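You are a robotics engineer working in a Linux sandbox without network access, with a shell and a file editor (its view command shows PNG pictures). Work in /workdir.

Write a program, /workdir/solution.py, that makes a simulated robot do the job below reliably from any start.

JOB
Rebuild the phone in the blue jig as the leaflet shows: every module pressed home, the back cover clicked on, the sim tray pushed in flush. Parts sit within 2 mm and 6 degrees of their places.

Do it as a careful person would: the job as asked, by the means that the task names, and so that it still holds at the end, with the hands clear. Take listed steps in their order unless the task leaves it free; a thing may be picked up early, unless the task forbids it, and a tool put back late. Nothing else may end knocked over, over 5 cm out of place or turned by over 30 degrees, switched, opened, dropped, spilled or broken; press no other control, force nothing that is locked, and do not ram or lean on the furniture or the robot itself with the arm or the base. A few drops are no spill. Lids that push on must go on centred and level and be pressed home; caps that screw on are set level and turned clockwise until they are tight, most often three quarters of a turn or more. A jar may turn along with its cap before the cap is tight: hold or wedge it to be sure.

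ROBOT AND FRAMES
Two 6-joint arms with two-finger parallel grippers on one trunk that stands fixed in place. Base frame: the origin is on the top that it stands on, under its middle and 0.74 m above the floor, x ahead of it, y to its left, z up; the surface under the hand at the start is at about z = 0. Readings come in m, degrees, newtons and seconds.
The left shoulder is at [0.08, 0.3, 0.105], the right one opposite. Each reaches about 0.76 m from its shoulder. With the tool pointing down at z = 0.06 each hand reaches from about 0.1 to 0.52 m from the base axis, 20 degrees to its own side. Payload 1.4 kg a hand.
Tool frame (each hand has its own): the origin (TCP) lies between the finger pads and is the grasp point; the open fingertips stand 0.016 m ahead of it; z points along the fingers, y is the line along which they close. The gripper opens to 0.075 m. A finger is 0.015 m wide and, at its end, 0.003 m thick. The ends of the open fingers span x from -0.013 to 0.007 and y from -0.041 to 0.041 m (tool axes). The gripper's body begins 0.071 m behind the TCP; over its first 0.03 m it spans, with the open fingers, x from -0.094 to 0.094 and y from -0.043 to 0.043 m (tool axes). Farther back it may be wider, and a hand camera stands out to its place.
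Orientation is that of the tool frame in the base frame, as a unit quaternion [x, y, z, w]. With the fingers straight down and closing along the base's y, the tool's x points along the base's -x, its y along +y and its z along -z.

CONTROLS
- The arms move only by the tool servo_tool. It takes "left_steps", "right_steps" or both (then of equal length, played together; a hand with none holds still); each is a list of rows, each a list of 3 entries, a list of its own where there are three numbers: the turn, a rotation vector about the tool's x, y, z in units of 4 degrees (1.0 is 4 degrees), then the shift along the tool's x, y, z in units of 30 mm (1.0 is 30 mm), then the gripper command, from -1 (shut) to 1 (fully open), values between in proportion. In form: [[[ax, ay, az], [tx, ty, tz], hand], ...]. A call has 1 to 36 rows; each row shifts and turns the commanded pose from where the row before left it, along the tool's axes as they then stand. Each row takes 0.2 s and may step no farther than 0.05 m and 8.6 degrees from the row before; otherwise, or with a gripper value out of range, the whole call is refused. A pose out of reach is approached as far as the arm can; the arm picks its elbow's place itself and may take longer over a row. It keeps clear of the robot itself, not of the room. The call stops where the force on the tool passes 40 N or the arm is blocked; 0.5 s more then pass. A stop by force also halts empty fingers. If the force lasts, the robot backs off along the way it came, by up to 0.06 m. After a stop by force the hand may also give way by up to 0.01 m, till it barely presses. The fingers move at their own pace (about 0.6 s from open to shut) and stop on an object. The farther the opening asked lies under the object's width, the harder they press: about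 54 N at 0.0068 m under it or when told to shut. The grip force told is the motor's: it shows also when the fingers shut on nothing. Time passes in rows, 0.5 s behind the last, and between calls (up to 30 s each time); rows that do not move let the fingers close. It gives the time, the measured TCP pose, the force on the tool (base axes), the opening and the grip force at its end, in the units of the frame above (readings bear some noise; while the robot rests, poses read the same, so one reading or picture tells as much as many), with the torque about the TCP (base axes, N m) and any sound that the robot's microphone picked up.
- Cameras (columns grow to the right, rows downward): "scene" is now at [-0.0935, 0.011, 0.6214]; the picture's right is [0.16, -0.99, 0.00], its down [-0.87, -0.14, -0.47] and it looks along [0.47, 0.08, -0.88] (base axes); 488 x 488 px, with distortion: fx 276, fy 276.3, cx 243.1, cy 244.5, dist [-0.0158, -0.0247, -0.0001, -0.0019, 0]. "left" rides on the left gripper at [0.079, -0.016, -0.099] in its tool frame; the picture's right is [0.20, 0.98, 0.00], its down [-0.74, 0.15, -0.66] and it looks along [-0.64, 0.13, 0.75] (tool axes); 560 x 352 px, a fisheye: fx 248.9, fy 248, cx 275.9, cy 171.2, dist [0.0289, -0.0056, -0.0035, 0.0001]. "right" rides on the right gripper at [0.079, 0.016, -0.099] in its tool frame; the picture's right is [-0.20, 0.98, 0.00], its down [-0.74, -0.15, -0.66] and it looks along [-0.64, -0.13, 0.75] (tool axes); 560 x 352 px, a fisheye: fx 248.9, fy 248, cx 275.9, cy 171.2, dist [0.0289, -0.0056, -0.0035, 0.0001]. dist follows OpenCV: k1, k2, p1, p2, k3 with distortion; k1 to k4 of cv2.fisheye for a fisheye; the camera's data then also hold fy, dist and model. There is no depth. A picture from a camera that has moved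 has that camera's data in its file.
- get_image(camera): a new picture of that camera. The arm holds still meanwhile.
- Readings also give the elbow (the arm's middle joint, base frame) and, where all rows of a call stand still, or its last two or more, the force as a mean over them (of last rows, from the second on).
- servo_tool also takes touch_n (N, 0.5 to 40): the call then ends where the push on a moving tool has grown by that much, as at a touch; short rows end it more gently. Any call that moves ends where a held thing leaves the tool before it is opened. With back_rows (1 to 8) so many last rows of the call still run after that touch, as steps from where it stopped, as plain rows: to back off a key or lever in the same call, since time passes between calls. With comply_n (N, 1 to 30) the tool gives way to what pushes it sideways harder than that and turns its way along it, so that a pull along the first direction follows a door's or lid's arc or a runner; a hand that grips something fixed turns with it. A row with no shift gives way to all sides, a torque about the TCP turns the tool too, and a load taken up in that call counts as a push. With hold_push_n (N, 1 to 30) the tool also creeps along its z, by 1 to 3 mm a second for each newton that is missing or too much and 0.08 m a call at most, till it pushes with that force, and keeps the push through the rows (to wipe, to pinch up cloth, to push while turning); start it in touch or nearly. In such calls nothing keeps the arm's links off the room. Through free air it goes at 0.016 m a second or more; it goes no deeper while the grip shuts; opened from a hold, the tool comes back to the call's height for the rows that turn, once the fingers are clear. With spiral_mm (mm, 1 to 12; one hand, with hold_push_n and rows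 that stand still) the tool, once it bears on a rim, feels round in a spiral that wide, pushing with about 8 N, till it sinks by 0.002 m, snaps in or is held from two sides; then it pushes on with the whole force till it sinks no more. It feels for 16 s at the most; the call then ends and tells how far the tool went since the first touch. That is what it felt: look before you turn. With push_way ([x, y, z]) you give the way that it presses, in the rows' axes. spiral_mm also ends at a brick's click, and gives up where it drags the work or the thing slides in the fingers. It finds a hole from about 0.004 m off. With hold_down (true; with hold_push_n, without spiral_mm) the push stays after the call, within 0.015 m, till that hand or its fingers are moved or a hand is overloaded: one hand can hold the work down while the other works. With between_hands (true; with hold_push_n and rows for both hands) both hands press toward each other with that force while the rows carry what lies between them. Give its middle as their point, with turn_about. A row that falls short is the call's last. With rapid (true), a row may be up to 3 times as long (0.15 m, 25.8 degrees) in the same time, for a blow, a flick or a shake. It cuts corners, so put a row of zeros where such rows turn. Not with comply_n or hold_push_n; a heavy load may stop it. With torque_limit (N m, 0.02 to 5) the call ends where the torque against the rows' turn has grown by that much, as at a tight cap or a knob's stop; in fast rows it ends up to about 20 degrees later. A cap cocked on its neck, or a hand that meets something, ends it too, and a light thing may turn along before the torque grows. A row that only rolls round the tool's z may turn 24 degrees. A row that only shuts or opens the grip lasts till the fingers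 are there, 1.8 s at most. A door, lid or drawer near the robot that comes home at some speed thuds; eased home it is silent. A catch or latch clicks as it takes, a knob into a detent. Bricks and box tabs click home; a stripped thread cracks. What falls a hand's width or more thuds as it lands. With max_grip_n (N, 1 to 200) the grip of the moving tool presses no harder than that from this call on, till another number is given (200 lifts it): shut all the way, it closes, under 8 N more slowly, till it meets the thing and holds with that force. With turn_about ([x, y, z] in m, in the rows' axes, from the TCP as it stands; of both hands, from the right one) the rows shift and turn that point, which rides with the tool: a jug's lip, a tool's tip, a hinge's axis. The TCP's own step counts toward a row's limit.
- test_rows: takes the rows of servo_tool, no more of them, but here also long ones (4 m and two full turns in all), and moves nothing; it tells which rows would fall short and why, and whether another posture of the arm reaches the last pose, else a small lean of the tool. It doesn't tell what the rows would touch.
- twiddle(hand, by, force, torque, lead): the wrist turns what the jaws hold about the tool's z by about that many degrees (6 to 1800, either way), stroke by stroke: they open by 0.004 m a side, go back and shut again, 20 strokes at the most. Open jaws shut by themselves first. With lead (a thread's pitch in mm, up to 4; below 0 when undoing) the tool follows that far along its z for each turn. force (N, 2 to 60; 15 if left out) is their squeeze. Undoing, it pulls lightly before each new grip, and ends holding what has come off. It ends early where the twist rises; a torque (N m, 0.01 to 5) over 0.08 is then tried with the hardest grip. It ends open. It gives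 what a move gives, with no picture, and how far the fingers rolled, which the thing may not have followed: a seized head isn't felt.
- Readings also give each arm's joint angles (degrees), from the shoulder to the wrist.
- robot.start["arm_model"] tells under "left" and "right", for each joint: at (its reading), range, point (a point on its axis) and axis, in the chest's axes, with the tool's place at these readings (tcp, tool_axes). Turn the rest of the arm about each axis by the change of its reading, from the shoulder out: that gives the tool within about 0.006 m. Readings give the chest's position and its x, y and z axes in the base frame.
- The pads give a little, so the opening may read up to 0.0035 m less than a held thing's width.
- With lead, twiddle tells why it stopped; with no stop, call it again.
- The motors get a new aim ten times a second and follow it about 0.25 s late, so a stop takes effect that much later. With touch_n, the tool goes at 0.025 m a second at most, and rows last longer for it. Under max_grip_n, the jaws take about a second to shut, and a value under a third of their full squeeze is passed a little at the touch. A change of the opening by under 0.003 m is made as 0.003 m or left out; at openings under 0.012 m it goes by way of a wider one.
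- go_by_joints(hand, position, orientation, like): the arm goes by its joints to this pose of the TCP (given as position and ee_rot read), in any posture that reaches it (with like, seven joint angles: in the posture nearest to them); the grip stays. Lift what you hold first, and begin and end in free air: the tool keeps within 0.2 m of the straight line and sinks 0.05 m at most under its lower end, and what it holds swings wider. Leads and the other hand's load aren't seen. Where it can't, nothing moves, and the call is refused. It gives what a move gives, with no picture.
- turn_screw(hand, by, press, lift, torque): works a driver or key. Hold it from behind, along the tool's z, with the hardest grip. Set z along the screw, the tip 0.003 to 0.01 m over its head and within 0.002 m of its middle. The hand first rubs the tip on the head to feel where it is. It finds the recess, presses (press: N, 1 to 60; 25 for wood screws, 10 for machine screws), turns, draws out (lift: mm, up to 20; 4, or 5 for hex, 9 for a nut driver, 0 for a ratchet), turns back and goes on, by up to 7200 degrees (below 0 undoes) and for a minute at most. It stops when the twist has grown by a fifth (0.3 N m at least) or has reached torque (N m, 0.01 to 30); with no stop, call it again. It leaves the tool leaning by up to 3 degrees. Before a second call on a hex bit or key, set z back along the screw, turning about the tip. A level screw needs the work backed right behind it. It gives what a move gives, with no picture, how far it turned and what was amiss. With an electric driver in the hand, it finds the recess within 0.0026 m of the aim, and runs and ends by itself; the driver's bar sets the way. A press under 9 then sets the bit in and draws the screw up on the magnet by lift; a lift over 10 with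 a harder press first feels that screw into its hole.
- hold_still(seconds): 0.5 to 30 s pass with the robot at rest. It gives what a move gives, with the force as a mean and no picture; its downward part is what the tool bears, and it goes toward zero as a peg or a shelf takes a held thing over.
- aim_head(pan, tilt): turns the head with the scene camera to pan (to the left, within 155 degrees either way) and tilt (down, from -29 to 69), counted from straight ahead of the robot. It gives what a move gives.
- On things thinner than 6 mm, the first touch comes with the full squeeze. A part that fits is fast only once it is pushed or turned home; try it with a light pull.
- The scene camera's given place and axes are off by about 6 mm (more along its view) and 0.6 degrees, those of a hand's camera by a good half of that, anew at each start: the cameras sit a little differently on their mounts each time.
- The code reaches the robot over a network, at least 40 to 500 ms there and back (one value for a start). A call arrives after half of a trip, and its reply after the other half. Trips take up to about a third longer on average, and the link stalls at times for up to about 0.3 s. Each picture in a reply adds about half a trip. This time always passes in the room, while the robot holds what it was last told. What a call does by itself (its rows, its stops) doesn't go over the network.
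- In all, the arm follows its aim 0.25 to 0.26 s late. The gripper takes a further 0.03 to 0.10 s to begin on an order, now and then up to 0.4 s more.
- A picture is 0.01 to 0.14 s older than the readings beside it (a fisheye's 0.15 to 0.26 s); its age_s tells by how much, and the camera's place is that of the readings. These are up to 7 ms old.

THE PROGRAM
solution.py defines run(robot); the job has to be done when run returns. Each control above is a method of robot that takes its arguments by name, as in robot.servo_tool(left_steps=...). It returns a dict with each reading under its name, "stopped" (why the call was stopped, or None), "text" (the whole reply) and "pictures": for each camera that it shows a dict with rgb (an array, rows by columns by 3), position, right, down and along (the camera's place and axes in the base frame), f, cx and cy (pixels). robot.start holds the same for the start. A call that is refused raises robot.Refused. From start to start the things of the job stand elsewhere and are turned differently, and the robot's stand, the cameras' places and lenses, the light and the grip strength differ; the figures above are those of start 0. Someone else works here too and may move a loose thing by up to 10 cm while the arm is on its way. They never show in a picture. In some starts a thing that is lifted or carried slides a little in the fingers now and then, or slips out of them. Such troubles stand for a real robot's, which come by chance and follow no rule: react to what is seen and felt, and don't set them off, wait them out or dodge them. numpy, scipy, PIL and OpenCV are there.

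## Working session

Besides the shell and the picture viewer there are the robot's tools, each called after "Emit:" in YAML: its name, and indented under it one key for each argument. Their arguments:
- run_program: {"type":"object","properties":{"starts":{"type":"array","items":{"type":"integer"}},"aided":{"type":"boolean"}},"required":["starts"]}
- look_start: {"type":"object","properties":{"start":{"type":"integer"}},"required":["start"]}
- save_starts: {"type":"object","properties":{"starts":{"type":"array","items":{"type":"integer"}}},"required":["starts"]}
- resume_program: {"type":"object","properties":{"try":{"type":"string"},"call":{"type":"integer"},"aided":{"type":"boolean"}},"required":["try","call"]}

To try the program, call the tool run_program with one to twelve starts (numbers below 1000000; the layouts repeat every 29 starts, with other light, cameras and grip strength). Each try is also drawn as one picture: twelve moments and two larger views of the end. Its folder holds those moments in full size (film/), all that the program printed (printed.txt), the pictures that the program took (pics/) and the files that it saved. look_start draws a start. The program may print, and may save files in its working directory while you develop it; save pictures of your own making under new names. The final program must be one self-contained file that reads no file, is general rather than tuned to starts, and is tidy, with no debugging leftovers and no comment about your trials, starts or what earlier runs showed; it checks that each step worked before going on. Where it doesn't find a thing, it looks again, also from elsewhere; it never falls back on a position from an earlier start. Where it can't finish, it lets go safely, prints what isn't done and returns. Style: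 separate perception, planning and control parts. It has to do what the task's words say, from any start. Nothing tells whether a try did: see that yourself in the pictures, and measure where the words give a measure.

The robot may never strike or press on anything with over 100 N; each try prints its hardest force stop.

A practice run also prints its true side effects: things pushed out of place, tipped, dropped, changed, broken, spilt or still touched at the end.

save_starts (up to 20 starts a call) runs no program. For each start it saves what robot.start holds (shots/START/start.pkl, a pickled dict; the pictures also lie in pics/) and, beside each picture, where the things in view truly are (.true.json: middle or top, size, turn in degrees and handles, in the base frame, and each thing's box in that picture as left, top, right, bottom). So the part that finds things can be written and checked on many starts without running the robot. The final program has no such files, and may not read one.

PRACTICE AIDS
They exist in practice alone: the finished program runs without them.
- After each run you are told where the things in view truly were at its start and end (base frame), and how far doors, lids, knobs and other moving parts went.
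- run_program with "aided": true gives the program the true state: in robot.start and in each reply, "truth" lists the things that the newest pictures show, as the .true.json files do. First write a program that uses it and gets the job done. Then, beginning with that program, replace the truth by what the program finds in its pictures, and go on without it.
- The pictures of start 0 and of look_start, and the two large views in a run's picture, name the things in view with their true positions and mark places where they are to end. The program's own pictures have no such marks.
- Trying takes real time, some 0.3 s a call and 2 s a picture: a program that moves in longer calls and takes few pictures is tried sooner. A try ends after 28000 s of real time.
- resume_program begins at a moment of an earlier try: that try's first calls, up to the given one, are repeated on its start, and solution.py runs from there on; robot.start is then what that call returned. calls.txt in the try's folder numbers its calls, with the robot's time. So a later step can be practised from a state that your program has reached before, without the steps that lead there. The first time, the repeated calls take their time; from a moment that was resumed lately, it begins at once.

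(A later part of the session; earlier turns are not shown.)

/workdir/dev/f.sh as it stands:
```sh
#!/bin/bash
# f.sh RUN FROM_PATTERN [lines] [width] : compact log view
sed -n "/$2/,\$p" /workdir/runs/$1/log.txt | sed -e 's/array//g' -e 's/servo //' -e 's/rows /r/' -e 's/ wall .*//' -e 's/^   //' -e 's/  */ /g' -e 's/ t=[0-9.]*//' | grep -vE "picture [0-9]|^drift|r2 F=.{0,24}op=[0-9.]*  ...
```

```bash
cd /workdir && cat dev/fin.py && for r in runs/036_*; do echo "-- $r"; python dev/fin.py $(basename $r) 2>&1 | cut -c1-400; grep -E "TROUBLE|STOPPED|pop|ADOPT" $r/log.txt | cut -c1-160; done
```

```text
import sys,pickle,numpy as np,glob
np.set_printoptions(suppress=True,linewidth=200,precision=1)
for run in sys.argv[1:]:
  for d in sorted(glob.glob('/workdir/runs/'+run+'*')):
    r=pickle.load(open(d+'/rec.pkl','rb'))['rec']
    last={}
    for n,k,rep in r:
        for t in rep.get('truth') or []:
            if 'centre' in t: last[t['name']]=t
    f=[v for k,v in last.items() if 'phone frame' in k][0]; a=np.radians(f['yaw']+90); R=np.array([[np.cos(a),np.sin(a),0],[-np.sin(a),np.cos(a),0],[0,0,1]])
    print(d.split('/')[-1])
    for k,t in last.items():
        p=R@((np.array(t['centre'])-[*f['centre'][:2],0])*1000)
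        if abs(p[:2]).max()<80: print('  ',k,p,'yaw',(t['yaw']-f['yaw']+180)%360-180,'tilt',t['tilt'],np.array(t['foot_top_z'])*1000)
-- runs/036_start103
036_start103
   earpiece [-17.  55.  28.] yaw 0.0 tilt 0 [25. 31.]
   phone battery [ -5. -12.  28.] yaw 0.0 tilt 0 [25. 31.]
   loaded sim tray [-15.  29.  25.] yaw -1.0 tilt 0 [25. 26.]
   main board [ 0. 29. 29.] yaw 0.0 tilt 0 [28. 31.]
   shield plate [-10.  29.  31.] yaw -1.0 tilt 0 [29. 32.]
   radio shield [15. 37. 31.] yaw 0.0 tilt 0 [29. 32.]
   large camera [18. 55. 28.] yaw 0.0 tilt 0 [25. 32.]
   small camera [ 2. 55. 28.] yaw 0.0 tilt 0 [25. 32.]
   port board [  0. -57.  27.] yaw 0.0 tilt 0 [25. 30.]
   loudspeaker [-14. -44.  28.] yaw 0.0 tilt 0 [25. 31.]
   link strip [ 23. -18.  30.] yaw -1.0 tilt 0 [27. 32.]
   back cover [ 0.  0. 31.] yaw 0.0 tilt 0 [28. 35.]
   vibration motor [  6. -44.  29.] yaw -11.0 tilt 12 [24. 33.]
   open phone frame [ 0.  0. 26.] yaw 0.0 tilt 0 [22. 30.]
-- runs/036_start104
036_start104
   earpiece [-16.  55.  28.] yaw 0.0 tilt 0 [25. 31.]
   phone battery [ -5. -12.  28.] yaw 0.0 tilt 0 [25. 31.]
   loaded sim tray [-15.  29.  25.] yaw -1.0 tilt 0 [25. 26.]
   main board [ 0. 29. 29.] yaw 0.0 tilt 0 [28. 31.]
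   shield plate [-10.  29.  31.] yaw 0.0 tilt 0 [29. 32.]
   radio shield [15. 37. 31.] yaw 0.0 tilt 0 [29. 32.]
   large camera [19. 55. 28.] yaw -1.0 tilt 0 [25. 32.]
   small camera [ 2. 55. 28.] yaw 0.0 tilt 0 [25. 32.]
   port board [  0. -57.  27.] yaw 0.0 tilt 0 [25. 30.]
   loudspeaker [-14. -43.  28.] yaw 0.0 tilt 0 [25. 31.]
   link strip [ 23. -18.  30.] yaw 0.0 tilt 0 [27. 32.]
   back cover [ 0.  0. 31.] yaw 0.0 tilt 0 [28. 35.]
   vibration motor [  6. -44.  28.] yaw 1.0 tilt 0 [25. 31.]
   open phone frame [ 0.  0. 26.] yaw 0.0 tilt 0 [22. 30.]
ADOPT [-1.33  0.04 -0.89]
-- runs/036_start87
036_start87
   earpiece [-16.  54.  28.] yaw 0.0 tilt 0 [25. 31.]
   phone battery [ -5. -13.  28.] yaw 0.0 tilt 0 [25. 31.]
   loaded sim tray [-15.  28.  25.] yaw -1.0 tilt 0 [25. 26.]
   main board [ 0. 29. 29.] yaw 0.0 tilt 0 [28. 31.]
   shield plate [-10.  29.  31.] yaw 0.0 tilt 0 [29. 32.]
   radio shield [15. 37. 31.] yaw 0.0 tilt 0 [29. 32.]
   large camera [19. 54. 28.] yaw 0.0 tilt 0 [25. 32.]
   small camera [ 2. 54. 28.] yaw 0.0 tilt 0 [25. 32.]
   port board [  0. -57.  27.] yaw 0.0 tilt 0 [25. 30.]
   loudspeaker [-14. -44.  28.] yaw 0.0 tilt 0 [25. 31.]
   link strip [ 23. -18.  30.] yaw 0.0 tilt 0 [27. 32.]
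   back cover [ 0.  0. 31.] yaw 0.0 tilt 0 [28. 35.]
   vibration motor [  7. -44.  28.] yaw 0.0 tilt 0 [25. 31.]
   open phone frame [ 0.  0. 26.] yaw 0.0 tilt 0 [22. 30.]
-- runs/036_start88
036_start88
   earpiece [-16.  55.  28.] yaw 0.0 tilt 0 [25. 31.]
   vibration motor [  7. -43.  28.] yaw -1.0 tilt 0 [25. 31.]
   phone battery [ -5. -13.  28.] yaw 0.0 tilt 0 [25. 31.]
   loaded sim tray [-15.  29.  25.] yaw -1.0 tilt 0 [25. 26.]
   main board [ 0. 29. 29.] yaw 0.0 tilt 0 [28. 31.]
   shield plate [-10.  29.  31.] yaw 0.0 tilt 0 [29. 32.]
   radio shield [15. 37. 31.] yaw 0.0 tilt 0 [29. 32.]
   large camera [19. 54. 28.] yaw 0.0 tilt 0 [25. 32.]
   small camera [ 2. 54. 28.] yaw 0.0 tilt 0 [25. 32.]
   port board [  0. -57.  27.] yaw 0.0 tilt 0 [25. 30.]
   loudspeaker [-14. -44.  28.] yaw 0.0 tilt 0 [25. 31.]
   link strip [ 23. -18.  30.] yaw 0.0 tilt 0 [27. 32.]
   back cover [ 0.  0. 31.] yaw 0.0 tilt 0 [28. 35.]
   open phone frame [ 0.  0. 26.] yaw 0.0 tilt 0 [22. 30.]
-- runs/036_start89
036_start89
   earpiece [-17.  54.  28.] yaw 0.0 tilt 0 [25. 31.]
   phone battery [ -5. -13.  28.] yaw 0.0 tilt 0 [25. 31.]
   loaded sim tray [-15.  29.  25.] yaw -1.0 tilt 0 [25. 26.]
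   main board [ 0. 29. 29.] yaw 0.0 tilt 0 [28. 31.]
   shield plate [-10.  29.  31.] yaw 0.0 tilt 0 [29. 32.]
   radio shield [15. 37. 31.] yaw -1.0 tilt 0 [29. 32.]
   large camera [19. 54. 28.] yaw 0.0 tilt 0 [25. 32.]
   small camera [ 2. 54. 28.] yaw 0.0 tilt 0 [25. 32.]
   port board [  0. -57.  27.] yaw 0.0 tilt 0 [25. 30.]
   loudspeaker [-14. -44.  28.] yaw 0.0 tilt 0 [25. 31.]
   link strip [ 23. -18.  30.] yaw 0.0 tilt 0 [27. 32.]
   back cover [ 0.  0. 31.] yaw 0.0 tilt 0 [28. 35.]
   vibration motor [  6. -45.  28.] yaw -10.0 tilt 0 [25. 31.]
   open phone frame [ 0.  0. 26.] yaw 0.0 tilt 0 [22. 30.]
ADOPT [ 0.28 -0.05  0.2 ]
-- runs/036_start90
036_start90
   earpiece [-16.  54.  28.] yaw 0.0 tilt 0 [25. 31.]
   vibration motor [  7. -44.  28.] yaw 0.0 tilt 0 [25. 31.]
   phone battery [ -5. -13.  28.] yaw 0.0 tilt 0 [25. 31.]
   loaded sim tray [-15.  29.  25.] yaw -2.0 tilt 0 [25. 26.]
   main board [ 0. 29. 29.] yaw 0.0 tilt 0 [28. 31.]
   shield plate [-10.  29.  31.] yaw 0.0 tilt 0 [29. 32.]
   radio shield [15. 37. 31.] yaw 0.0 tilt 0 [29. 32.]
   large camera [19. 55. 28.] yaw 0.0 tilt 0 [25. 32.]
   small camera [ 2. 55. 28.] yaw 1.0 tilt 0 [25. 32.]
   port board [  0. -57.  27.] yaw 0.0 tilt 0 [25. 30.]
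   loudspeaker [-14. -44.  28.] yaw 0.0 tilt 0 [25. 31.]
   link strip [ 23. -18.  30.] yaw 0.0 tilt 0 [27. 32.]
   back cover [ 0.  0. 31.] yaw 0.0 tilt 0 [28. 35.]
   open phone frame [ 0.  0. 26.] yaw 0.0 tilt 0 [22. 30.]
ADOPT [-1.39  0.03 -0.95]
ADOPT [-2.29 -0.05 -1.72]
-- runs/036_start92
036_start92
   earpiece [-16.  55.  28.] yaw 0.0 tilt 0 [25. 31.]
   vibration motor [  7. -43.  28.] yaw -1.0 tilt 0 [25. 31.]
   phone battery [ -5. -12.  28.] yaw 0.0 tilt 0 [25. 31.]
   loaded sim tray [-15.  29.  25.] yaw -1.0 tilt 0 [25. 26.]
   main board [ 0. 29. 29.] yaw 0.0 tilt 0 [28. 31.]
   shield plate [-10.  29.  31.] yaw 0.0 tilt 0 [29. 32.]
   radio shield [15. 37. 31.] yaw 0.0 tilt 0 [29. 32.]
   large camera [19. 55. 28.] yaw 0.0 tilt 0 [25. 32.]
   small camera [ 2. 55. 28.] yaw 0.0 tilt 0 [25. 32.]
   port board [  0. -57.  27.] yaw -1.0 tilt 0 [25. 30.]
   loudspeaker [-14. -43.  28.] yaw 0.0 tilt 0 [25. 31.]
   link strip [ 23. -18.  30.] yaw 0.0 tilt 0 [27. 32.]
   back cover [ 0.  0. 31.] yaw 0.0 tilt 0 [28. 35.]
   open phone frame [ 0.  0. 26.] yaw 0.0 tilt 0 [22. 30.]
ADOPT [ 1.49 -0.03  1.11]
-- runs/036_start93
036_start93
   earpiece [-16.  55.  28.] yaw 1.0 tilt 0 [25. 31.]
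   phone battery [ -5. -12.  28.] yaw 0.0 tilt 0 [25. 31.]
   loaded sim tray [-15.  29.  25.] yaw -1.0 tilt 0 [25. 26.]
   main board [ 0. 29. 29.] yaw 0.0 tilt 0 [28. 31.]
   shield plate [-10.  29.  31.] yaw 1.0 tilt 0 [29. 32.]
   radio shield [15. 37. 31.] yaw 0.0 tilt 0 [29. 32.]
   large camera [19. 55. 28.] yaw 0.0 tilt 0 [25. 32.]
   small camera [ 2. 55. 28.] yaw -1.0 tilt 0 [25. 32.]
   port board [  0. -57.  27.] yaw 0.0 tilt 0 [25. 30.]
   loudspeaker [-14. -43.  28.] yaw 0.0 tilt 0 [25. 31.]
   link strip [ 23. -18.  30.] yaw 0.0 tilt 0 [27. 32.]
   back cover [ 0.  0. 31.] yaw 0.0 tilt 0 [28. 35.]
   vibration motor [  7. -44.  28.] yaw 1.0 tilt 12 [24. 33.]
   open phone frame [ 0.  0. 26.] yaw 0.0 tilt 0 [22. 30.]
-- runs/036_start94
036_start94
   earpiece [-16.  55.  28.] yaw 0.0 tilt 0 [25. 31.]
   vibration motor [  6. -43.  28.] yaw 108.0 tilt 0 [25. 31.]
   phone battery [ -5. -12.  28.] yaw 0.0 tilt 0 [25. 31.]
   loaded sim tray [-15.  29.  25.] yaw -1.0 tilt 0 [25. 26.]
   main board [ 0. 29. 29.] yaw 0.0 tilt 0 [28. 31.]
   shield plate [-10.  29.  31.] yaw 1.0 tilt 0 [29. 32.]
   radio shield [15. 37. 31.] yaw -1.0 tilt 0 [29. 32.]
   large camera [19. 55. 28.] yaw 0.0 tilt 0 [25. 32.]
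   small camera [ 2. 55. 28.] yaw 0.0 tilt 0 [25. 32.]
   port board [  0. -57.  27.] yaw -1.0 tilt 0 [25. 30.]
   loudspeaker [-14. -44.  28.] yaw 0.0 tilt 0 [25. 31.]
   link strip [ 23. -18.  30.] yaw 0.0 tilt 0 [27. 32.]
   back cover [ 0.  0. 31.] yaw 0.0 tilt 0 [28. 35.]
   open phone frame [ 0.  0. 26.] yaw 0.0 tilt 0 [22. 30.]
ADOPT [-0.38 -0.13 -0.26]
TROUBLE vibration motor the vibration motor does not go home
TROUBLE vibration motor the vibration motor does not go home
TROUBLE vibration motor the fingers missed the vibration motor
-- runs/036_start95
036_start95
   earpiece [-17.  54.  28.] yaw 0.0 tilt 0 [25. 31.]
   vibration motor [  6. -44.  28.] yaw 0.0 tilt 0 [25. 31.]
   phone battery [ -5. -13.  28.] yaw 0.0 tilt 0 [25. 31.]
   loaded sim tray [-15.  29.  25.] yaw -1.0 tilt 0 [25. 26.]
   main board [ 0. 29. 29.] yaw 0.0 tilt 0 [28. 31.]
   shield plate [-10.  29.  31.] yaw 0.0 tilt 0 [29. 32.]
   radio shield [15. 37. 31.] yaw 0.0 tilt 0 [29. 32.]
   large camera [18. 54. 28.] yaw 0.0 tilt 0 [25. 32.]
   small camera [ 2. 54. 28.] yaw 0.0 tilt 0 [25. 32.]
   port board [  0. -57.  27.] yaw 0.0 tilt 0 [25. 30.]
   loudspeaker [-14. -44.  28.] yaw 0.0 tilt 0 [25. 31.]
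   link strip [ 23. -18.  30.] yaw 0.0 tilt 0 [27. 32.]
   back cover [ 0.  0. 31.] yaw 0.0 tilt 0 [28. 35.]
   open phone frame [ 0.  0. 26.] yaw 0.0 tilt 0 [22. 30.]
-- runs/036_start96
036_start96
   earpiece [-16.  54.  28.] yaw 0.0 tilt 0 [25. 31.]
   vibration motor [  7. -44.  28.] yaw -1.0 tilt 0 [25. 31.]
   phone battery [ -5. -13.  28.] yaw 0.0 tilt 0 [25. 31.]
   loaded sim tray [-15.  29.  25.] yaw -1.0 tilt 0 [25. 26.]
   main board [ 0. 29. 29.] yaw 0.0 tilt 0 [28. 31.]
   shield plate [-10.  29.  31.] yaw 0.0 tilt 0 [29. 32.]
   radio shield [15. 37. 31.] yaw 0.0 tilt 0 [29. 32.]
   large camera [19. 55. 28.] yaw 0.0 tilt 0 [25. 32.]
   small camera [ 2. 55. 28.] yaw 0.0 tilt 0 [25. 32.]
   port board [  0. -57.  27.] yaw 0.0 tilt 0 [25. 30.]
   loudspeaker [-14. -44.  28.] yaw -1.0 tilt 0 [25. 31.]
   link strip [ 23. -18.  30.] yaw 0.0 tilt 0 [27. 32.]
   back cover [ 0.  0. 31.] yaw 0.0 tilt 0 [28. 35.]
   open phone frame [ 0.  0. 26.] yaw 0.0 tilt 0 [22. 30.]
TROUBLE port board the fingers missed the port board
-- runs/036_start97
036_start97
   earpiece [-16.  55.  28.] yaw 0.0 tilt 0 [25. 31.]
   vibration motor [  7. -43.  28.] yaw 0.0 tilt 0 [25. 31.]
   phone battery [ -5. -12.  28.] yaw 0.0 tilt 0 [25. 31.]
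   loaded sim tray [-15.  29.  25.] yaw -2.0 tilt 0 [25. 26.]
   main board [ 0. 29. 29.] yaw 1.0 tilt 0 [27. 31.]
   shield plate [-10.  29.  31.] yaw 0.0 tilt 0 [29. 32.]
   radio shield [15. 37. 31.] yaw 0.0 tilt 0 [29. 32.]
   large camera [19. 55. 28.] yaw 2.0 tilt 0 [25. 32.]
   small camera [ 2. 55. 28.] yaw 0.0 tilt 0 [25. 32.]
   port board [  0. -57.  27.] yaw 0.0 tilt 0 [25. 30.]
   loudspeaker [-14. -43.  28.] yaw -1.0 tilt 0 [25. 31.]
   link strip [ 23. -18.  30.] yaw 0.0 tilt 0 [27. 32.]
   back cover [ 0.  0. 31.] yaw 0.0 tilt 0 [28. 35.]
   open phone frame [ 0.  0. 26.] yaw 0.0 tilt 0 [22. 30.]
   #76 servo left rows 5  t=93.0 F=[2.8, -3.4, 2.2] op=0.0 gf=40.6 NOTE ['heard: pop']
```

```bash
cd /workdir && cat dev/hist.py; for r in 036_start103 036_start93 036_start94; do echo "-- $r"; python dev/hist.py $r motor 30 | cut -c1-140; grep -E "^== @" runs/$r/log.txt | grep -E "motor|cover|inspect|is_seated|battery|strip" | cut -c1-60 | tr '\n' ';'; echo; done
```

```text
import sys,pickle,numpy as np,glob
np.set_printoptions(suppress=True,linewidth=200,precision=1)
for d in sorted(glob.glob('/workdir/runs/'+sys.argv[1]+'*')):
    r=pickle.load(open(d+'/rec.pkl','rb'))['rec']
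    prev=None; out=[]
    for i,(n,k,rep) in enumerate(r):
        for t in rep.get('truth') or []:
            if sys.argv[2] in t['name'] and 'centre' in t and 'rest' not in t['name']:
                cur=(tuple((np.array(t['centre'])*1000).round().astype(int).tolist()),t['yaw'],t['tilt'])
                if cur!=prev: out.append('#%d %s y%.0f t%s'%(i+1,*cur))
                prev=cur
    print(d.split('/')[-1],'; '.join(out[-int(sys.argv[3]):]))
-- 036_start103
036_start103 #8 (207, -97, 17) y-99 t0; #318 (207, -98, 17) y-99 t0; #319 (206, -98, 29) y-99 t0; #320 (206, -98, 54) y-99 t0; #321 (274, 26
== @310 fit_in vibration motor wall 558;== @310 fetch vibration motor wall 558;== @310 choose vibration motor  wall 558;== @311 pick vibration motor right yaw 0 pitch 0 cost 2.1 wa;== @319 lay_in vibration motor wall 570;== @343 press vibration motor right yaw 0 pitch 0 cost 2.1 w;== @359 fit_in battery wall 639;== @359 fetch battery wall 639;== @359 choose battery  wall 639;== @361 pick battery left yaw -90 pitch 0 cost 1.7 wall 643;== @378 lay_in battery wall 667;== @392 press battery left yaw -90 pitch 0 cost 1.7 wall 693;== @406 fit_in link strip wall 718;== @406 fetch link strip wall 718;== @406 choose link strip  wall 718;== @408 pick link strip right yaw 90 pitch 5 cost 7.5 wall 7;== @416 lay_in link strip wall 735;== @437 press link strip right yaw 90 pitch 5 cost 7.5 wall ;== @452 inspect  wall 796;== @452 is_seated earpiece wall 796;== @456 is_seated vibration motor wall 806;== @459 is_seated battery wall 812;== @462 fit_in back cover wall 817;== @462 fetch back cover wall 817;== @462 choose back cover  wall 817;== @467 pick back cover right yaw 90 pitch 5 cost 7.9 wall 8;== @479 lay_in back cover wall 842;== @496 press back cover right yaw 90 pitch 5 cost 7.9 wall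 ;
-- 036_start93
036_start93 #320 (204, -163, 17) y-72 t2; #321 (204, -163, 28) y-72 t2; #322 (204, -163, 52) y-72 t2; #323 (273, -23, 47) y-90 t2; #325 (273
== @310 fit_in vibration motor wall 557;== @310 fetch vibration motor wall 557;== @310 choose vibration motor  wall 557;== @311 pick vibration motor right yaw 0 pitch 0 cost 0.0 wa;== @321 lay_in vibration motor wall 571;== @341 press vibration motor right yaw 0 pitch 0 cost 0.0 w;== @353 fit_in battery wall 624;== @353 fetch battery wall 624;== @353 choose battery  wall 624;== @354 pick battery right yaw 90 pitch 0 cost 1.1 wall 624;== @366 lay_in battery wall 646;== @381 press battery right yaw 90 pitch 0 cost 1.1 wall 669;== @394 fit_in link strip wall 695;== @394 fetch link strip wall 695;== @394 choose link strip  wall 695;== @395 pick link strip right yaw 90 pitch 0 cost 1.6 wall 6;== @403 lay_in link strip wall 710;== @416 press link strip right yaw 90 pitch 0 cost 1.6 wall ;== @425 inspect  wall 749;== @425 is_seated earpiece wall 749;== @428 is_seated vibration motor wall 755;== @431 is_seated battery wall 764;== @435 fit_in back cover wall 772;== @435 fetch back cover wall 772;== @435 choose back cover  wall 772;== @436 pick back cover left yaw -90 pitch 0 cost 1.2 wall 7;== @451 lay_in back cover wall 793;== @497 press back cover left yaw -90 pitch 0 cost 1.2 wall ;
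-- 036_start94
036_start94 #377 (322, 76, 29) y-74 t0; #378 (322, 76, 29) y-75 t13; #453 (323, 76, 28) y-77 t13; #454 (323, 75, 34) y-77 t13; #455 (323, 74
== @291 fit_in vibration motor wall 599;== @291 fetch vibration motor wall 599;== @291 choose vibration motor  wall 599;== @292 pick vibration motor right yaw 0 pitch 5 cost 10.1 w;== @302 lay_in vibration motor wall 616;== @315 press vibration motor right yaw 0 pitch 5 cost 10.1 ;== @335 recover vibration motor wall 684;== @337 find vibration motor  wall 692;== @340 confirm vibration motor  wall 711;== @347 confirm vibration motor  wall 749;== @354 press vibration motor  wall 790;== @380 recover vibration motor wall 861;== @382 find vibration motor  wall 869;== @385 confirm vibration motor  wall 885;== @393 fetch vibration motor wall 923;== @393 choose vibration motor  wall 923;== @395 pick vibration motor left yaw 0 pitch 5 cost 5.4 wal;== @405 recover vibration motor wall 951;== @408 find vibration motor  wall 959;== @411 confirm vibration motor  wall 974;== @419 fetch vibration motor wall 1012;== @419 choose vibration motor  wall 1012;== @421 pick vibration motor left yaw 0 pitch 0 cost 1.0 wal;== @454 lay_in vibration motor wall 1072;== @469 press vibration motor left yaw 0 pitch 0 cost 1.0 wa;== @481 fit_in battery wall 1121;== @481 fetch battery wall 1121;== @481 choose battery  wall 1121;== @482 pick battery left yaw -90 pitch 0 cost 2.6 wall 1122;== @492 lay_in battery wall 1136;== @517 press battery left yaw -90 pitch 0 cost 2.6 wall 116;== @530 fit_in link strip wall 1189;== @530 fetch link strip wall 1189;== @530 choose link strip  wall 1189;== @531 pick link strip left yaw -90 pitch 10 cost 17.1 wall;== @545 lay_in link strip wall 1209;== @563 press link strip left yaw -90 pitch 10 cost 17.1 wal;== @571 inspect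  wall 1251;== @571 is_seated earpiece wall 1251;== @574 is_seated vibration motor wall 1254;== @577 is_seated battery wall 1257;== @583 fit_in back cover wall 1266;== @583 fetch back cover wall 1266;== @583 choose back cover  wall 1266;== @584 pick back cover left yaw -90 pitch 0 cost 2.6 wall 1;== @592 lay_in back cover wall 1277;== @606 press back cover left yaw -90 pitch 0 cost 2.6 wall ;
```

```bash
cd /workdir && for r in 036_start103 036_start93 036_start94; do python dev/hist.py $r motor 40 | fold -w 220; done; dev/f.sh 036_start103 "== @319 lay_in" 45 170
```

```text
036_start103 #8 (207, -97, 17) y-99 t0; #318 (207, -98, 17) y-99 t0; #319 (206, -98, 29) y-99 t0; #320 (206, -98, 54) y-99 t0; #321 (274, 26, 48) y-90 t0; #323 (273, 26, 37) y-90 t0; #324 (273, 26, 36) y-90 t0; #325 (273
, 26, 34) y-90 t1; #326 (273, 27, 33) y-90 t1; #327 (273, 27, 34) y-90 t1; #328 (274, 27, 33) y-90 t1; #329 (273, 26, 33) y-90 t1; #330 (274, 26, 32) y-90 t1; #331 (275, 26, 33) y-90 t1; #334 (273, 26, 33) y-90 t1; #335 
(273, 27, 33) y-90 t1; #337 (274, 26, 34) y-90 t1; #341 (274, 26, 28) y-89 t0; #352 (274, 26, 27) y-90 t0; #353 (274, 26, 28) y-90 t0; #354 (274, 26, 27) y-90 t0; #356 (274, 26, 28) y-90 t0; #402 (274, 26, 27) y-90 t0; #
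403 (274, 26, 28) y-90 t0; #450 (274, 26, 27) y-90 t0; #451 (274, 26, 28) y-90 t0; #489 (274, 25, 29) y-101 t12; #494 (274, 26, 29) y-101 t12; #505 (274, 26, 28) y-101 t12; #509 (274, 26, 29) y-101 t12
036_start93 #6 (204, -162, 17) y-73 t0; #320 (204, -163, 17) y-72 t2; #321 (204, -163, 28) y-72 t2; #322 (204, -163, 52) y-72 t2; #323 (273, -23, 47) y-90 t2; #325 (273, -23, 39) y-90 t2; #326 (273, -23, 36) y-90 t2; #32
8 (274, -23, 33) y-90 t2; #329 (272, -23, 32) y-90 t2; #330 (273, -24, 32) y-90 t2; #331 (274, -23, 32) y-90 t2; #332 (274, -24, 33) y-90 t2; #333 (274, -23, 34) y-90 t1; #334 (274, -23, 33) y-90 t1; #335 (273, -24, 32) 
y-90 t2; #337 (274, -23, 33) y-90 t1; #339 (274, -25, 29) y-89 t13; #345 (274, -25, 29) y-89 t14; #346 (274, -25, 28) y-89 t13; #347 (274, -25, 29) y-89 t13; #348 (274, -25, 28) y-89 t13; #350 (274, -25, 29) y-89 t12; #3
87 (274, -24, 28) y-89 t12; #388 (274, -24, 29) y-89 t12; #389 (274, -25, 28) y-89 t12; #391 (274, -25, 29) y-89 t12; #422 (274, -25, 28) y-89 t12; #424 (274, -25, 29) y-89 t12; #510 (274, -25, 28) y-89 t12; #512 (274, -
24, 28) y-89 t12; #574 (275, -24, 28) y-89 t12
036_start94 #365 (322, 76, 29) y-75 t1; #366 (322, 76, 29) y-75 t2; #367 (322, 76, 29) y-75 t0; #368 (322, 76, 29) y-75 t1; #369 (322, 76, 30) y-75 t0; #370 (322, 76, 29) y-75 t1; #372 (322, 76, 29) y-75 t0; #373 (322, 7
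6, 29) y-74 t0; #374 (322, 76, 29) y-75 t0; #375 (322, 76, 29) y-74 t1; #377 (322, 76, 29) y-74 t0; #378 (322, 76, 29) y-75 t13; #453 (323, 76, 28) y-77 t13; #454 (323, 75, 34) y-77 t13; #455 (323, 74, 46) y-77 t13; #456
 (322, 75, 42) y17 t8; #458 (323, 76, 33) y18 t8; #459 (323, 76, 33) y18 t7; #460 (325, 76, 33) y17 t7; #462 (325, 76, 31) y18 t7; #463 (324, 76, 31) y18 t7; #464 (325, 76, 30) y18 t7; #467 (325, 76, 28) y17 t0; #473 (32
5, 76, 27) y17 t1; #474 (324, 76, 27) y18 t0; #475 (324, 76, 28) y18 t0; #476 (324, 76, 27) y18 t0; #477 (324, 76, 27) y18 t1; #478 (324, 77, 28) y18 t0; #523 (325, 77, 28) y18 t0; #526 (325, 77, 27) y18 t0; #527 (325, 7
7, 28) y18 t0; #568 (325, 77, 27) y18 t0; #570 (325, 77, 28) y18 t0; #616 (325, 77, 27) y18 t0; #618 (325, 77, 28) y18 t0; #669 (324, 77, 28) y18 t0; #708 (325, 77, 28) y18 t0; #720 (325, 77, 28) y18 t2; #721 (324, 77, 2
8) y18 t0
== @319 lay_in vibration motor
#320 right r4 F=[2.0, 2.4, 0.5] op=10.4 gf=21.8 
#321 right r8 F=[0.2, -0.1, -0.3] op=10.4 gf=21.3 
L76 jig m0.90 s3.2 jump [ 1. -0.1 -0.5] tip [ 6.2 -43.9 47.1] | m0.85 e0.72 px218 rel [-0.2 -0.2 19.7 0. 3.3 -0.4] TRUE [274. 26. 48.] 0 tilt 0
L77 jig m0.90 s2.8 jump [-0.7 0.2 -0.1] tip [ 5.3 -43.8 36.3] | m0.81 e0.64 px211 rel [-0.6 -0.1 8.6 -0.1 2.9 -0.3] TRUE [273. 26. 36.] 0 tilt 0
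drop 4.7366346071421885 hover 8.0
L78 jig m0.90 s1.0 jump [ 0.7 -0.4 -0.3] tip [ 6.9 -44.5 31.8] | m0.55 e0.60 px173 rel [ 1.2 -0.9 4.4 -0.1 -2.4 -0.1] TRUE [275. 26. 33.] 0 tilt 1
L79 jig m0.90 s1.6 jump [-0.6 0.2 -0.2] tip [ 5. -43.5 32. ] | m0.73 e0.65 px171 rel [-0.9 0.2 4.5 -0.1 -1. 0.2] TRUE [273. 27. 33.] 0 tilt 1
L80 jig m0.90 s1.9 jump [0.3 0. 0.3] tip [ 6.3 -43.7 33.1] | m0.64 e0.65 px194 rel [ 0.3 -0. 5.8 0.3 -0.8 0. ] TRUE [274. 26. 34.] 0 tilt 1
L81 jig m0.90 s1.0 jump [ 0.2 -0.1 -0.1] tip [ 6. -43.7 32.8] | m0.64 e0.65 px186 rel [ 0. -0. 5.4 0.3 -1.1 -0. ] TRUE [274. 26. 34.] 0 tilt 1
release [0.32 0.04 0.51]
#341 right r1 F=[0.2, 0.1, 0.9] op=15.3 gf=0.2 
#342 right r3 F=[0.2, -0.8, -0.3] op=15.3 gf=0.1 
L82 jig m0.90 s1.2 jump [ 0.6 -0.1 -0.1] tip [ 6.6 -43.4 45.1] | m0.89 e0.49 px309 rel [-0.8 -0.4 0. -1.4 1.9 -7.6] TRUE [274. 26. 28.] 1 tilt 0
== @343 press vibration motor right yaw 0 pitch 0 cost 2.1
L83 jig m0.89 s1.2 jump [-0.8 0.1 -0.3] tip [ 5.9 -43.2 34.8]
#351 right r3 F=[-1.7, -0.2, 1.5] op=0.0 gf=44.0 
touch [-0.72 -0.05 -0.06]
#352 right r18 F=[0.6, 1.4, 6.3] op=0.0 gf=44.8 
#353 right r5 F=[-0.3, 1.1, 2.0] op=0.0 gf=44.2 
#354 right r3 F=[-2.0, -3.0, 8.7] op=0.0 gf=44.9 
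#355 right r3 F=[1.6, -0.4, 17.7] op=0.0 gf=44.5 
#356 right r5 F=[1.4, 0.5, 1.4] op=0.0 gf=44.8 
after [-0.48 -0.08 -0.55] False
#357 right r3 F=[-0.9, 0.6, -0.7] op=0.0 gf=44.5 
#358 right r1 F=[1.0, -0.2, -1.8] op=20.0 gf=0.1 
L84 jig m0.89 s1.5 jump [ 0.8 0. -0. ] tip [ 6.6 -43.4 46.5] | m0.87 e0.54 px355 rel [-0.2 -0.5 0.1 -0.2 0.6 2. ] TRUE [274. 26. 28.] 0 tilt 0
RESULT vibration motor (([274., 26., 28.]), 0.0, 0, ([25., 31.])) (([268., 70., 26.]), 0.0, 0, ([22., 30.]))
== @359 fit_in battery
== @359 fetch battery
== @359 choose battery 
#360 right r19 F=[0.9, -0.5, 0.1] op=20.0 gf=0.0 
== @361 pick battery left yaw -90 pitch 0 cost 1.7
#362 left r20 F=[-1.1, 5.2, -1.8] op=54.9 gf=0.0 
L85 mod m0.90 s3.7 jump [-0.4 0.5 -2.2] tip [-48.2 24.2 49.8] | m0.89 e0.49 px2266 rel [-0.4 -0.4 0. 0. -0. -0.1] TRUE [152. -62. 17.] -9 tilt 0
L86 mod m0.89 s2.6 jump [-0.9 0.1 -0.1] tip [-47.7 23.3 25.8] | m0.89 e0.43 px2641 rel [-0.7 -0.5 -0. 0.1 0. -0.2] TRUE [152. -62. 17.] -9 tilt 0
#366 left r3 F=[0.5, -2.1, 0.8] op=54.9 gf=0.1 
L87 mod m0.89 s1.0 jump [-0. -0. -0.5] tip [-46.3 24.4 15.1] | m0.89 e0.38 px2842 rel [-0.8 -0.5 -0. 0.1 -0. -0.1] TRUE [152. -62. 17.] -9 tilt 0
L88 mod m0.89 s0.6 jump [-0. -0.1 -0. ] tip [-46.2 24.2 16.8] | m0.89 e0.39 px2813 rel [-0.7 -0.4 -0. 0.1 -0. -0.1] TRUE [152. -62. 17.] -9 tilt 0
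#377 left r4 {'max_grip_n': 15.0} F=[0.5, 0.8, -0.5] op=41.9 gf=10.7 
held off [-0.15 0. 0.03 -0. -0.06 0. ]
#378 left r3 F=[0.4, 0.1, -1.8] op=41.9 gf=10.9 
== @378 lay_in battery
#379 left r4 F=[0.8, -4.5, 0.3] op=41.9 gf=10.7 
#380 left r8 F=[-0.8, 0.7, -0.8] op=41.9 gf=10.9 
```

```bash
cd /workdir && dev/f.sh 036_start93 "== @321 lay_in" 26 190; echo; dev/f.sh 036_start103 "== @479 lay_in" 22 190; grep -A6 "== @428 is_seated" runs/036_start93/log.txt | cut -c1-200
```

```text
== @321 lay_in vibration motor
#322 right r4 F=[0.5, 0.1, -1.5] op=10.4 gf=22.7 
#323 right r8 F=[0.3, -0.1, 1.4] op=10.4 gf=22.2 
L78 jig m0.91 s2.1 jump [ 0.5 0.1 -0.4] tip [ 6.1 -43.4 47. ] | m0.78 e0.78 px237 rel [-0.5 0.2 18.9 0.2 4.6 0.1] TRUE [273. -23. 47.] 0 tilt 2
L79 jig m0.90 s1.1 jump [-0.2 -0. -0.1] tip [ 5.8 -43.6 36.3] | m0.72 e0.67 px237 rel [-0.3 0.1 8.2 0.2 1.3 0. ] TRUE [273. -23. 36.] 0 tilt 2
drop 4.663527142857143 hover 8.0
L80 jig m0.90 s0.5 jump [ 0.2 0. -0.1] tip [ 5.8 -44.2 31.9] | m0.73 e0.62 px189 rel [-0.4 -0.6 4. -0.2 0.6 -0.1] TRUE [273. -24. 32.] 0 tilt 2
L81 jig m0.90 s1.3 jump [-0. -0.3 -0.2] tip [ 6.3 -43.6 32.3] | m0.63 e0.63 px189 rel [ 0.4 0.1 4.3 0.1 -0.7 -0.2] TRUE [274. -23. 33.] 0 tilt 1
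release [ 0.06 0.12 -0.56]
#339 right r1 F=[-1.0, -1.5, 0.2] op=15.5 gf=0.0 
#340 right r3 F=[-0.6, 0.1, -0.5] op=15.5 gf=0.0 
L82 jig m0.90 s0.8 jump [-0.1 0. 0.1] tip [ 6.7 -42.9 46.3] | m0.84 e0.66 px376 rel [ 0.7 -2. 0.3 -4.6 -2.5 -4. ] TRUE [274. -25. 29.] 1 tilt 13
== @341 press vibration motor right yaw 0 pitch 0 cost 0.0
L83 jig m0.90 s0.7 jump [-0.1 -0.1 0.1] tip [ 6. -43.6 35.5]
#345 right r4 F=[1.0, -0.2, 2.3] op=0.0 gf=44.8 
touch [0.12 0.23 0.45]
#346 right r18 F=[0.9, 0.3, 6.8] op=0.0 gf=45.0 
#347 right r5 F=[2.9, 3.3, 3.3] op=0.0 gf=44.4 
#348 right r3 F=[0.9, 1.4, 11.6] op=0.0 gf=43.8 
#349 right r3 F=[1.6, 1.4, 19.4] op=0.0 gf=44.2 
#350 right r5 F=[0.9, 0.4, 1.7] op=0.0 gf=44.6 
after [-1.25 1.71 0.47] False
#351 right r3 F=[0.3, 0.1, -0.4] op=0.0 gf=44.6 
#352 right r1 F=[-0.5, 0.2, -0.4] op=20.2 gf=0.1 
L84 jig m0.91 s1.5 jump [ 0.4 -0.1 -0.2] tip [ 5.9 -41.7 46.7] | m0.84 e0.62 px399 rel [ 0.2 -1.5 0.1 -5.4 -1.2 -3.1] TRUE [274. -25. 29.] 1 tilt 12
RESULT vibration motor (([274., -25., 29.]), 1.0, 12, ([24., 33.])) (([268., 20., 26.]), 0.0, 0, ([22., 30.]))

== @479 lay_in back cover
#480 right r5 F=[-0.4, -0.6, -0.2] op=59.2 gf=14.9 
#481 right r17 F=[0.3, 0.5, -0.1] op=59.2 gf=14.8 
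L111 jig m0.90 s1.8 jump [-0.1 -0. -0. ] tip [-0.2 1.5 46.4] | m0.84 e0.65 px3733 rel [-0.5 0.7 13.5 -1.1 -0.1 -0.1] TRUE [268. 71. 45.] 0 tilt 0
L112 jig m0.85 s1.4 jump [ 0.2 -0.3 -0.2] tip [ 0.4 0.6 37.8] | m0.83 e0.62 px3752 rel [ 0.1 -0.7 6.7 0.4 -0.1 -0.3] TRUE [268. 70. 37.] 0 tilt 0
drop 5.085714285714285 hover 6.585714285714285
L113 jig m0.87 s0.6 jump [-0.3 -0.1 0.1] tip [-0.5 1.2 36.8] | m0.86 e0.56 px3760 rel [-0.9 0. 5.3 -0.2 -0.2 -0.2] TRUE [267. 71. 36.] 0 tilt 0
L114 jig m0.87 s0.5 jump [-0.1 0.1 -0.1] tip [-0.5 1.2 37. ] | m0.88 e0.57 px3747 rel [-0.9 0.2 5.2 -0.3 -0.2 -0.2] TRUE [267. 71. 36.] 0 tilt 0
release [-0.45 0.1 0.13]
#494 right r1 F=[1.0, 1.3, 0.0] op=64.2 gf=0.1 
#495 right r3 F=[-0.3, -0.1, -0.1] op=64.2 gf=0.0 
L115 jig m0.87 s1.4 jump [ 0.5 -0.1 -0.1] tip [-0.3 1.2 45.6] | m0.87 e0.58 px4612 rel [-0.2 -1. 2.4 0. -0.3 -0.2] TRUE [268. 70. 33.] 0 tilt 0
== @496 press back cover right yaw 90 pitch 5 cost 7.9
#498 right r1 F=[3.5, 4.4, 0.2] op=30.2 gf=0.1 
L116 jig m0.86 s3.2 jump [-0.4 0.4 -0.5] tip [-0.6 5. 40. ]
#504 right r4 F=[-0.2, 0.3, 0.7] op=0.0 gf=0.0 
touch [-0.47 0.7 0.85]
#505 right r3 F=[0.9, 2.0, 10.0] op=0.0 gf=0.1 
#506 right r3 F=[0.4, 0.3, 12.7] op=0.0 gf=0.0 
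#507 right r3 F=[0.8, 3.6, 20.0] op=0.0 gf=0.1 
#508 right r3 F=[-1.0, 0.0, 23.3] op=0.0 gf=0.0 NOTE ['heard: snap']
#509 right r5 F=[-0.7, -1.1, -0.2] op=0.0 gf=0.0 
== @428 is_seated vibration motor wall 755
   #429 test every row is in reach
   #430 servo right rows 27  t=467.4 F=[-1.4, -0.8, -1.1] op=74.9 gf=0.1 
   #431 picture 105 right
L105 jig m0.92 s3.6 jump [ 1.5  0.5 -0.9] tip [ 28.4 -44.3  51.5] | m0.93 e0.44 px421 rel [-0.1 -1.1 -0.  -4.2  0.6 -1.9] TRUE [274. -25.  29.] 1 tilt 12
== @431 is_seated battery wall 764
   #432 servo right rows 15  t=471.6 F=[-0.1, 0.9, 0.1] op=74.9 gf=0.1 
```

```bash
cd /workdir && python dev/hist.py 036_start94 motor 400 | cut -c1-900 | fold -w 220; dev/f.sh 036_start94 "== @302 lay_in" 75 190
```

```text
036_start94 #1 (369, -35, 17) y-86 t0; #301 (369, -35, 18) y-86 t0; #302 (369, -36, 31) y-86 t0; #303 (369, -35, 54) y-86 t0; #304 (323, 76, 49) y-89 t0; #306 (323, 75, 39) y-90 t8; #307 (323, 75, 37) y-89 t8; #308 (324,
 76, 37) y-89 t8; #310 (324, 76, 33) y-89 t8; #311 (324, 77, 32) y-75 t8; #313 (322, 77, 29) y-75 t13; #323 (323, 76, 28) y-75 t13; #324 (323, 77, 29) y-75 t13; #325 (323, 76, 28) y-75 t13; #327 (323, 77, 29) y-75 t13; #
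328 (323, 77, 28) y-75 t13; #329 (323, 77, 29) y-75 t13; #330 (323, 77, 28) y-75 t13; #331 (323, 76, 28) y-75 t14; #332 (323, 77, 29) y-75 t13; #362 (322, 77, 29) y-74 t1; #363 (322, 76, 29) y-75 t0; #364 (322, 76, 30) y
-75 t0; #365 (322, 76, 29) y-75 t1; #366 (322, 76, 29) y-75 t2; #367 (322, 76, 29) y-75 t0; #368 (322, 76, 29) y-75 t1; #369 (322, 76, 30) y-75 t0; #370 (322, 76, 29) y-75 t1; #372 (322, 76, 29) y-75 t0; #373 (322, 76, 2
9) y-74 t0; #374 (32
== @302 lay_in vibration motor
#303 right r4 F=[-0.9, -0.1, 0.1] op=10.5 gf=11.6 
#304 right r7 F=[1.0, 0.6, 0.0] op=10.5 gf=11.2 
L77 jig m0.91 s1.2 jump [-0. 0.2 -0.2] tip [ 5.2 -43.4 50. ] | m0.90 e0.59 px210 rel [-1.6 0.2 21.3 0.2 8.1 0.1] TRUE [323. 76. 49.] 1 tilt 0
ADOPT [-0.38 -0.13 -0.26]
#306 right r3 F=[3.3, 3.3, 1.7] op=10.5 gf=10.8 
L78 jig m0.89 s1.3 jump [ 0.3 -0.5 0.2] tip [ 5.8 -43.8 38. ] | m0.83 e0.69 px204 rel [ 0.4 -0.3 9.1 0. -4.2 -0.1] TRUE [324. 76. 37.] 1 tilt 8
drop 4.663527142857143 hover 8.0
L79 jig m0.88 s1.6 jump [-0.2 0.4 -0.3] tip [ 5.3 -43.4 33.1] | m0.74 e0.64 px158 rel [-0. 0.1 5.4 -0.3 -5. 0.2] TRUE [324. 77. 32.] 15 tilt 8
release [-0.16 0.17 -1.08]
#313 right r1 F=[-0.1, -0.9, -0.9] op=15.5 gf=0.0 
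#314 right r3 F=[-0.1, 0.0, -0.3] op=15.5 gf=0.1 
L80 jig m0.88 s1.3 jump [ 0.5 -0.4 0.1] tip [ 6.2 -42. 45.6] | m0.88 e0.58 px296 rel [-0.8 0. 0. -0.9 7.4 -0.1] TRUE [322. 77. 29.] 15 tilt 13
== @315 press vibration motor right yaw 0 pitch 5 cost 10.1
#316 right r3 F=[-2.1, -1.2, 0.1] op=0.0 gf=43.1 
MISS 1 [1. 2.4]
L81 jig m0.89 s1.0 jump [ 0.5 0.2 -0.3] tip [ 11.7 -43.3 35.7]
#322 right r4 F=[1.6, 1.4, 1.2] op=0.0 gf=42.3 
touch [ 0.36 -0.07 1.43]
#323 right r18 F=[0.8, 0.3, 5.5] op=0.0 gf=43.5 
#324 right r5 F=[-0.6, -0.8, -0.2] op=0.0 gf=42.8 
#325 right r3 F=[3.2, 2.4, 11.1] op=0.0 gf=42.8 
#326 right r3 F=[1.6, 0.2, 19.0] op=0.0 gf=42.9 
#327 right r5 F=[3.8, 3.9, 1.2] op=0.0 gf=43.2 
after [1.18 0.52 2.46] False
#328 right r18 F=[-0.7, -1.8, 5.5] op=0.0 gf=43.4 
#329 right r5 F=[2.4, 2.6, 1.7] op=0.0 gf=43.1 
#330 right r3 F=[1.9, 1.3, 10.1] op=0.0 gf=43.2 
#331 right r3 F=[-2.2, -2.5, 17.5] op=0.0 gf=43.9 
#332 right r5 F=[-1.4, -2.1, -0.6] op=0.0 gf=43.5 
after [ 0.77 -0.33 1.05] False
#333 right r3 F=[4.3, 4.4, 1.1] op=0.0 gf=43.7 
#334 right r1 F=[0.9, -0.2, 0.5] op=20.0 gf=0.1 
L82 jig m0.90 s2.2 jump [ 1. -0.3 0.3] tip [ 13.4 -44.7 49.1] | m0.90 e0.65 px352 rel [-1.3 0.2 0.2 -1.3 8.6 -5. ] TRUE [323. 77. 29.] 15 tilt 13
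TROUBLE vibration motor the vibration motor does not go home
== @335 recover vibration motor
== @335 survey
#336 right r22 F=[1.1, 0.8, 0.7] op=20.0 gf=0.0 
afar 0.51 0.85 [316. 115.]
afar 0.5 0.63 [316. 114.]
afar 0.32 0.42 [362. 155.]
afar 0.62 0.87 [332. 335.]
afar 0.57 0.67 [333. 334.]
afar 0.49 0.8 [352. -37.]
afar 0.74 0.89 [439. 118.]
afar 0.66 0.87 [438. 118.]
afar 0.54 0.71 [451. 136.]
== @337 find vibration motor 
#339 right r27 F=[-0.4, -1.8, -1.3] op=75.0 gf=0.1 
search [(np.float64(1.57), ([394., 83., 31.]), -103, 5), (np.float64(1.44), ([324., 74., 30.]), 3, 7)]
== @340 confirm vibration motor 
#341 right r27 F=[-0.6, 0.8, 0.4] op=75.0 gf=0.0 
#343 left r15 F=[-1.4, 1.2, -1.5] op=74.6 gf=0.1 
confirm [(np.float64(0.0), ([394., 83., 31.]), -103, 5)]
#346 left r27 F=[-0.5, 1.0, 0.5] op=74.6 gf=0.0 
confirm [(np.float64(0.0), ([394., 83., 31.]), -103, 5)]
== @347 confirm vibration motor 
#349 left r4 F=[0.1, -0.2, 0.4] op=74.6 gf=0.1 
confirm [(np.float64(1.48), ([322., 75., 33.]), 176, 16), (np.float64(1.47), ([323., 74., 29.]), 2, 12), (np.float64(1.24), ([322., 75., 33.]), 14, 162), (np.float64(1.1), ([322., 75., 33.])
#351 left r16 F=[0.6, -0.7, -0.2] op=74.6 gf=0.0 
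#353 right r27 F=[0.4, 0.1, -0.4] op=75.0 gf=0.1 
confirm [(np.float64(1.55), ([323., 73., 30.]), 177, 15), (np.float64(1.55), ([323., 73., 30.]), 3, 11), (np.float64(1.55), ([323., 73., 30.]), -2, 14), (np.float64(1.12), ([322., 75., 33.])
NOTE vibration motor jig [323. 73. 30.] 177 tilt 15 TRUE (([323., 77., 29.]), 15.0, 13, ([24., 33.]))
== @354 press vibration motor 
#355 right r27 F=[-1.2, 0.5, -1.5] op=75.0 gf=0.0 
#357 left r15 F=[2.7, -0.4, 1.2] op=74.6 gf=0.1 
#359 left r1 F=[-0.4, 0.9, -1.4] op=41.5 gf=0.0 
L89 jig m0.87 s1.6 jump [-0.3 -0.1 0.3] tip [ 6.4 -43.5 37. ]
#362 left r4 F=[0.5, 0.7, 4.0] op=0.0 gf=0.0 
touch [-0.82 -0.17 1.45]
#363 left r18 F=[0.5, 0.7, 7.8] op=0.0 gf=0.1 
#364 left r5 F=[-1.8, 1.6, 0.9] op=0.0 gf=0.0 
#365 left r3 F=[1.5, -0.5, 12.7] op=0.0 gf=0.1 
#366 left r3 F=[3.1, -1.6, 20.2] op=0.0 gf=0.1 
#367 left r5 F=[0.8, -0.3, 4.6] op=0.0 gf=0.1 
```

```bash
cd /workdir && cat dev/t54.py | head -30; python dev/hist.py 036_start103 "back cover" 22 | fold -w 220; sed -n '/^L112/,/^release/p' runs/036_start103/log.txt | cut -c1-120 | head -14; for r in runs/036_*; do python dev/hist.py $(basename $r) "back cover" 400 | tr ';' '\n' | awk '{print $4}' | tr -d ')' | tail -22 | tr '\n' ' '; echo; done
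```

```text
import sys,pickle,numpy as np,glob,re
for d in sorted(glob.glob('/workdir/runs/02[2-8]*')+glob.glob('/workdir/runs/03*')):
    try: r=pickle.load(open(d+'/rec.pkl','rb'))['rec']
    except Exception: continue
    steps=[(int(m.group(1)),m.group(2)) for m in re.finditer(r'== @(\d+) (\w+ \w+ ?\w*)',open(d+'/log.txt').read())]
    lines={int(m.group(1)):m.group(2) for m in re.finditer(r'#(\d+) (.*)',open(d+'/log.txt').read())}
    off=min(lines)-1 if lines else 0
    prev=None; pz={}
    for i,(n,k,rep) in enumerate(r):
        T={t['name']:t for t in rep.get('truth') or [] if 'centre' in t}
        t=T.get('vibration motor')
        if not t: continue
        step=[s for c,s in steps if c<i+1+off]; step=step[-1] if step else ''
        if prev and 26.5<prev['centre'][2]*1000<28.6 and prev['tilt']<3 and 'vibr' not in step and (abs(t['yaw']-prev['yaw'])>1.5 or abs(t['tilt']-prev['tilt'])>1.5):
            key=step.split()[1]; held=[(round(pz.get(nm,0)),round(v['centre'][2]*1000)) for nm,v in T.items() if key in nm and 'rest' not in nm]
            print(d[-11:],i+1+off,step,'dyaw',t['yaw']-prev['yaw'],'tilt',t['tilt'],held,re.sub(r't=[\d.]+ ','',lines[i+1+off])[6:90])
        prev=t; pz.update({nm:v['centre'][2]*1000 for nm,v in T.items()})
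036_start103 #1 (112, 115, 4) y171 t0; #478 (112, 116, 4) y171 t0; #479 (112, 115, 15) y171 t0; #480 (112, 115, 51) y171 t0; #481 (268, 71, 45) y-90 t0; #483 (269, 72, 42) y-90 t0; #484 (268, 71, 38) y-90 t0; #486 (268, 
70, 37) y-90 t0; #488 (267, 71, 35) y-90 t0; #489 (268, 70, 35) y-90 t0; #490 (267, 71, 36) y-90 t0; #494 (268, 70, 33) y-90 t0; #505 (268, 70, 32) y-90 t0; #508 (268, 70, 31) y-90 t0; #566 (269, 70, 32) y-90 t1; #567 (2
68, 70, 31) y-90 t0
L112 jig m0.85 s1.4 jump [ 0.2 -0.3 -0.2] tip [ 0.4  0.6 37.8] | m0.83 e0.62 px3752 rel [ 0.1 -0.7  6.7  0.4 -0.1 -0.3] 
drift [ 0.06  0.36 -0.33] [0.23 0.18 0.13]
drop 5.085714285714285 hover 6.585714285714285
   #488 servo right rows 2  t=565.1 F=[-0.5, -0.6, 0.4] op=59.2 gf=14.9 
   #489 servo right rows 2  t=566.1 F=[-0.9, -1.8, -0.4] op=59.2 gf=14.3 
   #490 servo right rows 2  t=567.2 F=[-1.3, -0.7, -1.8] op=59.2 gf=14.9 
   #491 picture 113 right
L113 jig m0.87 s0.6 jump [-0.3 -0.1  0.1] tip [-0.5  1.2 36.8] | m0.86 e0.56 px3760 rel [-0.9  0.   5.3 -0.2 -0.2 -0.2] 
drift [-0.03  0.37 -0.2 ] [0.28 0.14 0.17]
   #492 servo right rows 2  t=569.3 F=[1.6, 4.6, 0.6] op=59.2 gf=15.1 
   #493 picture 114 right
L114 jig m0.87 s0.5 jump [-0.1  0.1 -0.1] tip [-0.5  1.2 37. ] | m0.88 e0.57 px3747 rel [-0.9  0.2  5.2 -0.3 -0.2 -0.2] 
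drift [-0.05  0.38 -0.12] [0.28 0.06 0.16]
release [-0.45  0.1   0.13]
115, 4 15 51 45 42 38 37 35 35 36 33 32 31 32 31 
77, 4 15 53 46 40 38 35 36 33 32 32 31 32 31 
92, 4 16 53 47 39 38 36 33 32 32 31 32 31 
36, 16 52 47 41 38 37 37 38 37 35 36 37 36 35 36 36 33 32 32 31 
-28, 15 50 12 4 4 15 51 47 40 38 33 35 33 32 31 
-81, 4 15 53 45 40 38 37 35 33 32 32 31 
22, 14 50 48 39 37 36 35 35 33 34 35 34 34 35 35 33 32 31 
37 38 38 37 35 36 36 37 36 36 36 37 36 35 35 36 37 36 37 33 32 31 
123, 4 15 52 48 40 37 36 36 33 32 32 31 32 31 
-66, 16 53 10 4 4 13 52 45 40 36 37 36 33 33 32 32 31 32 31 
152, 14 50 48 39 38 36 36 36 36 33 32 32 31 31 31 
-8, 15 53 46 41 39 35 35 34 33 32 32 31 
```

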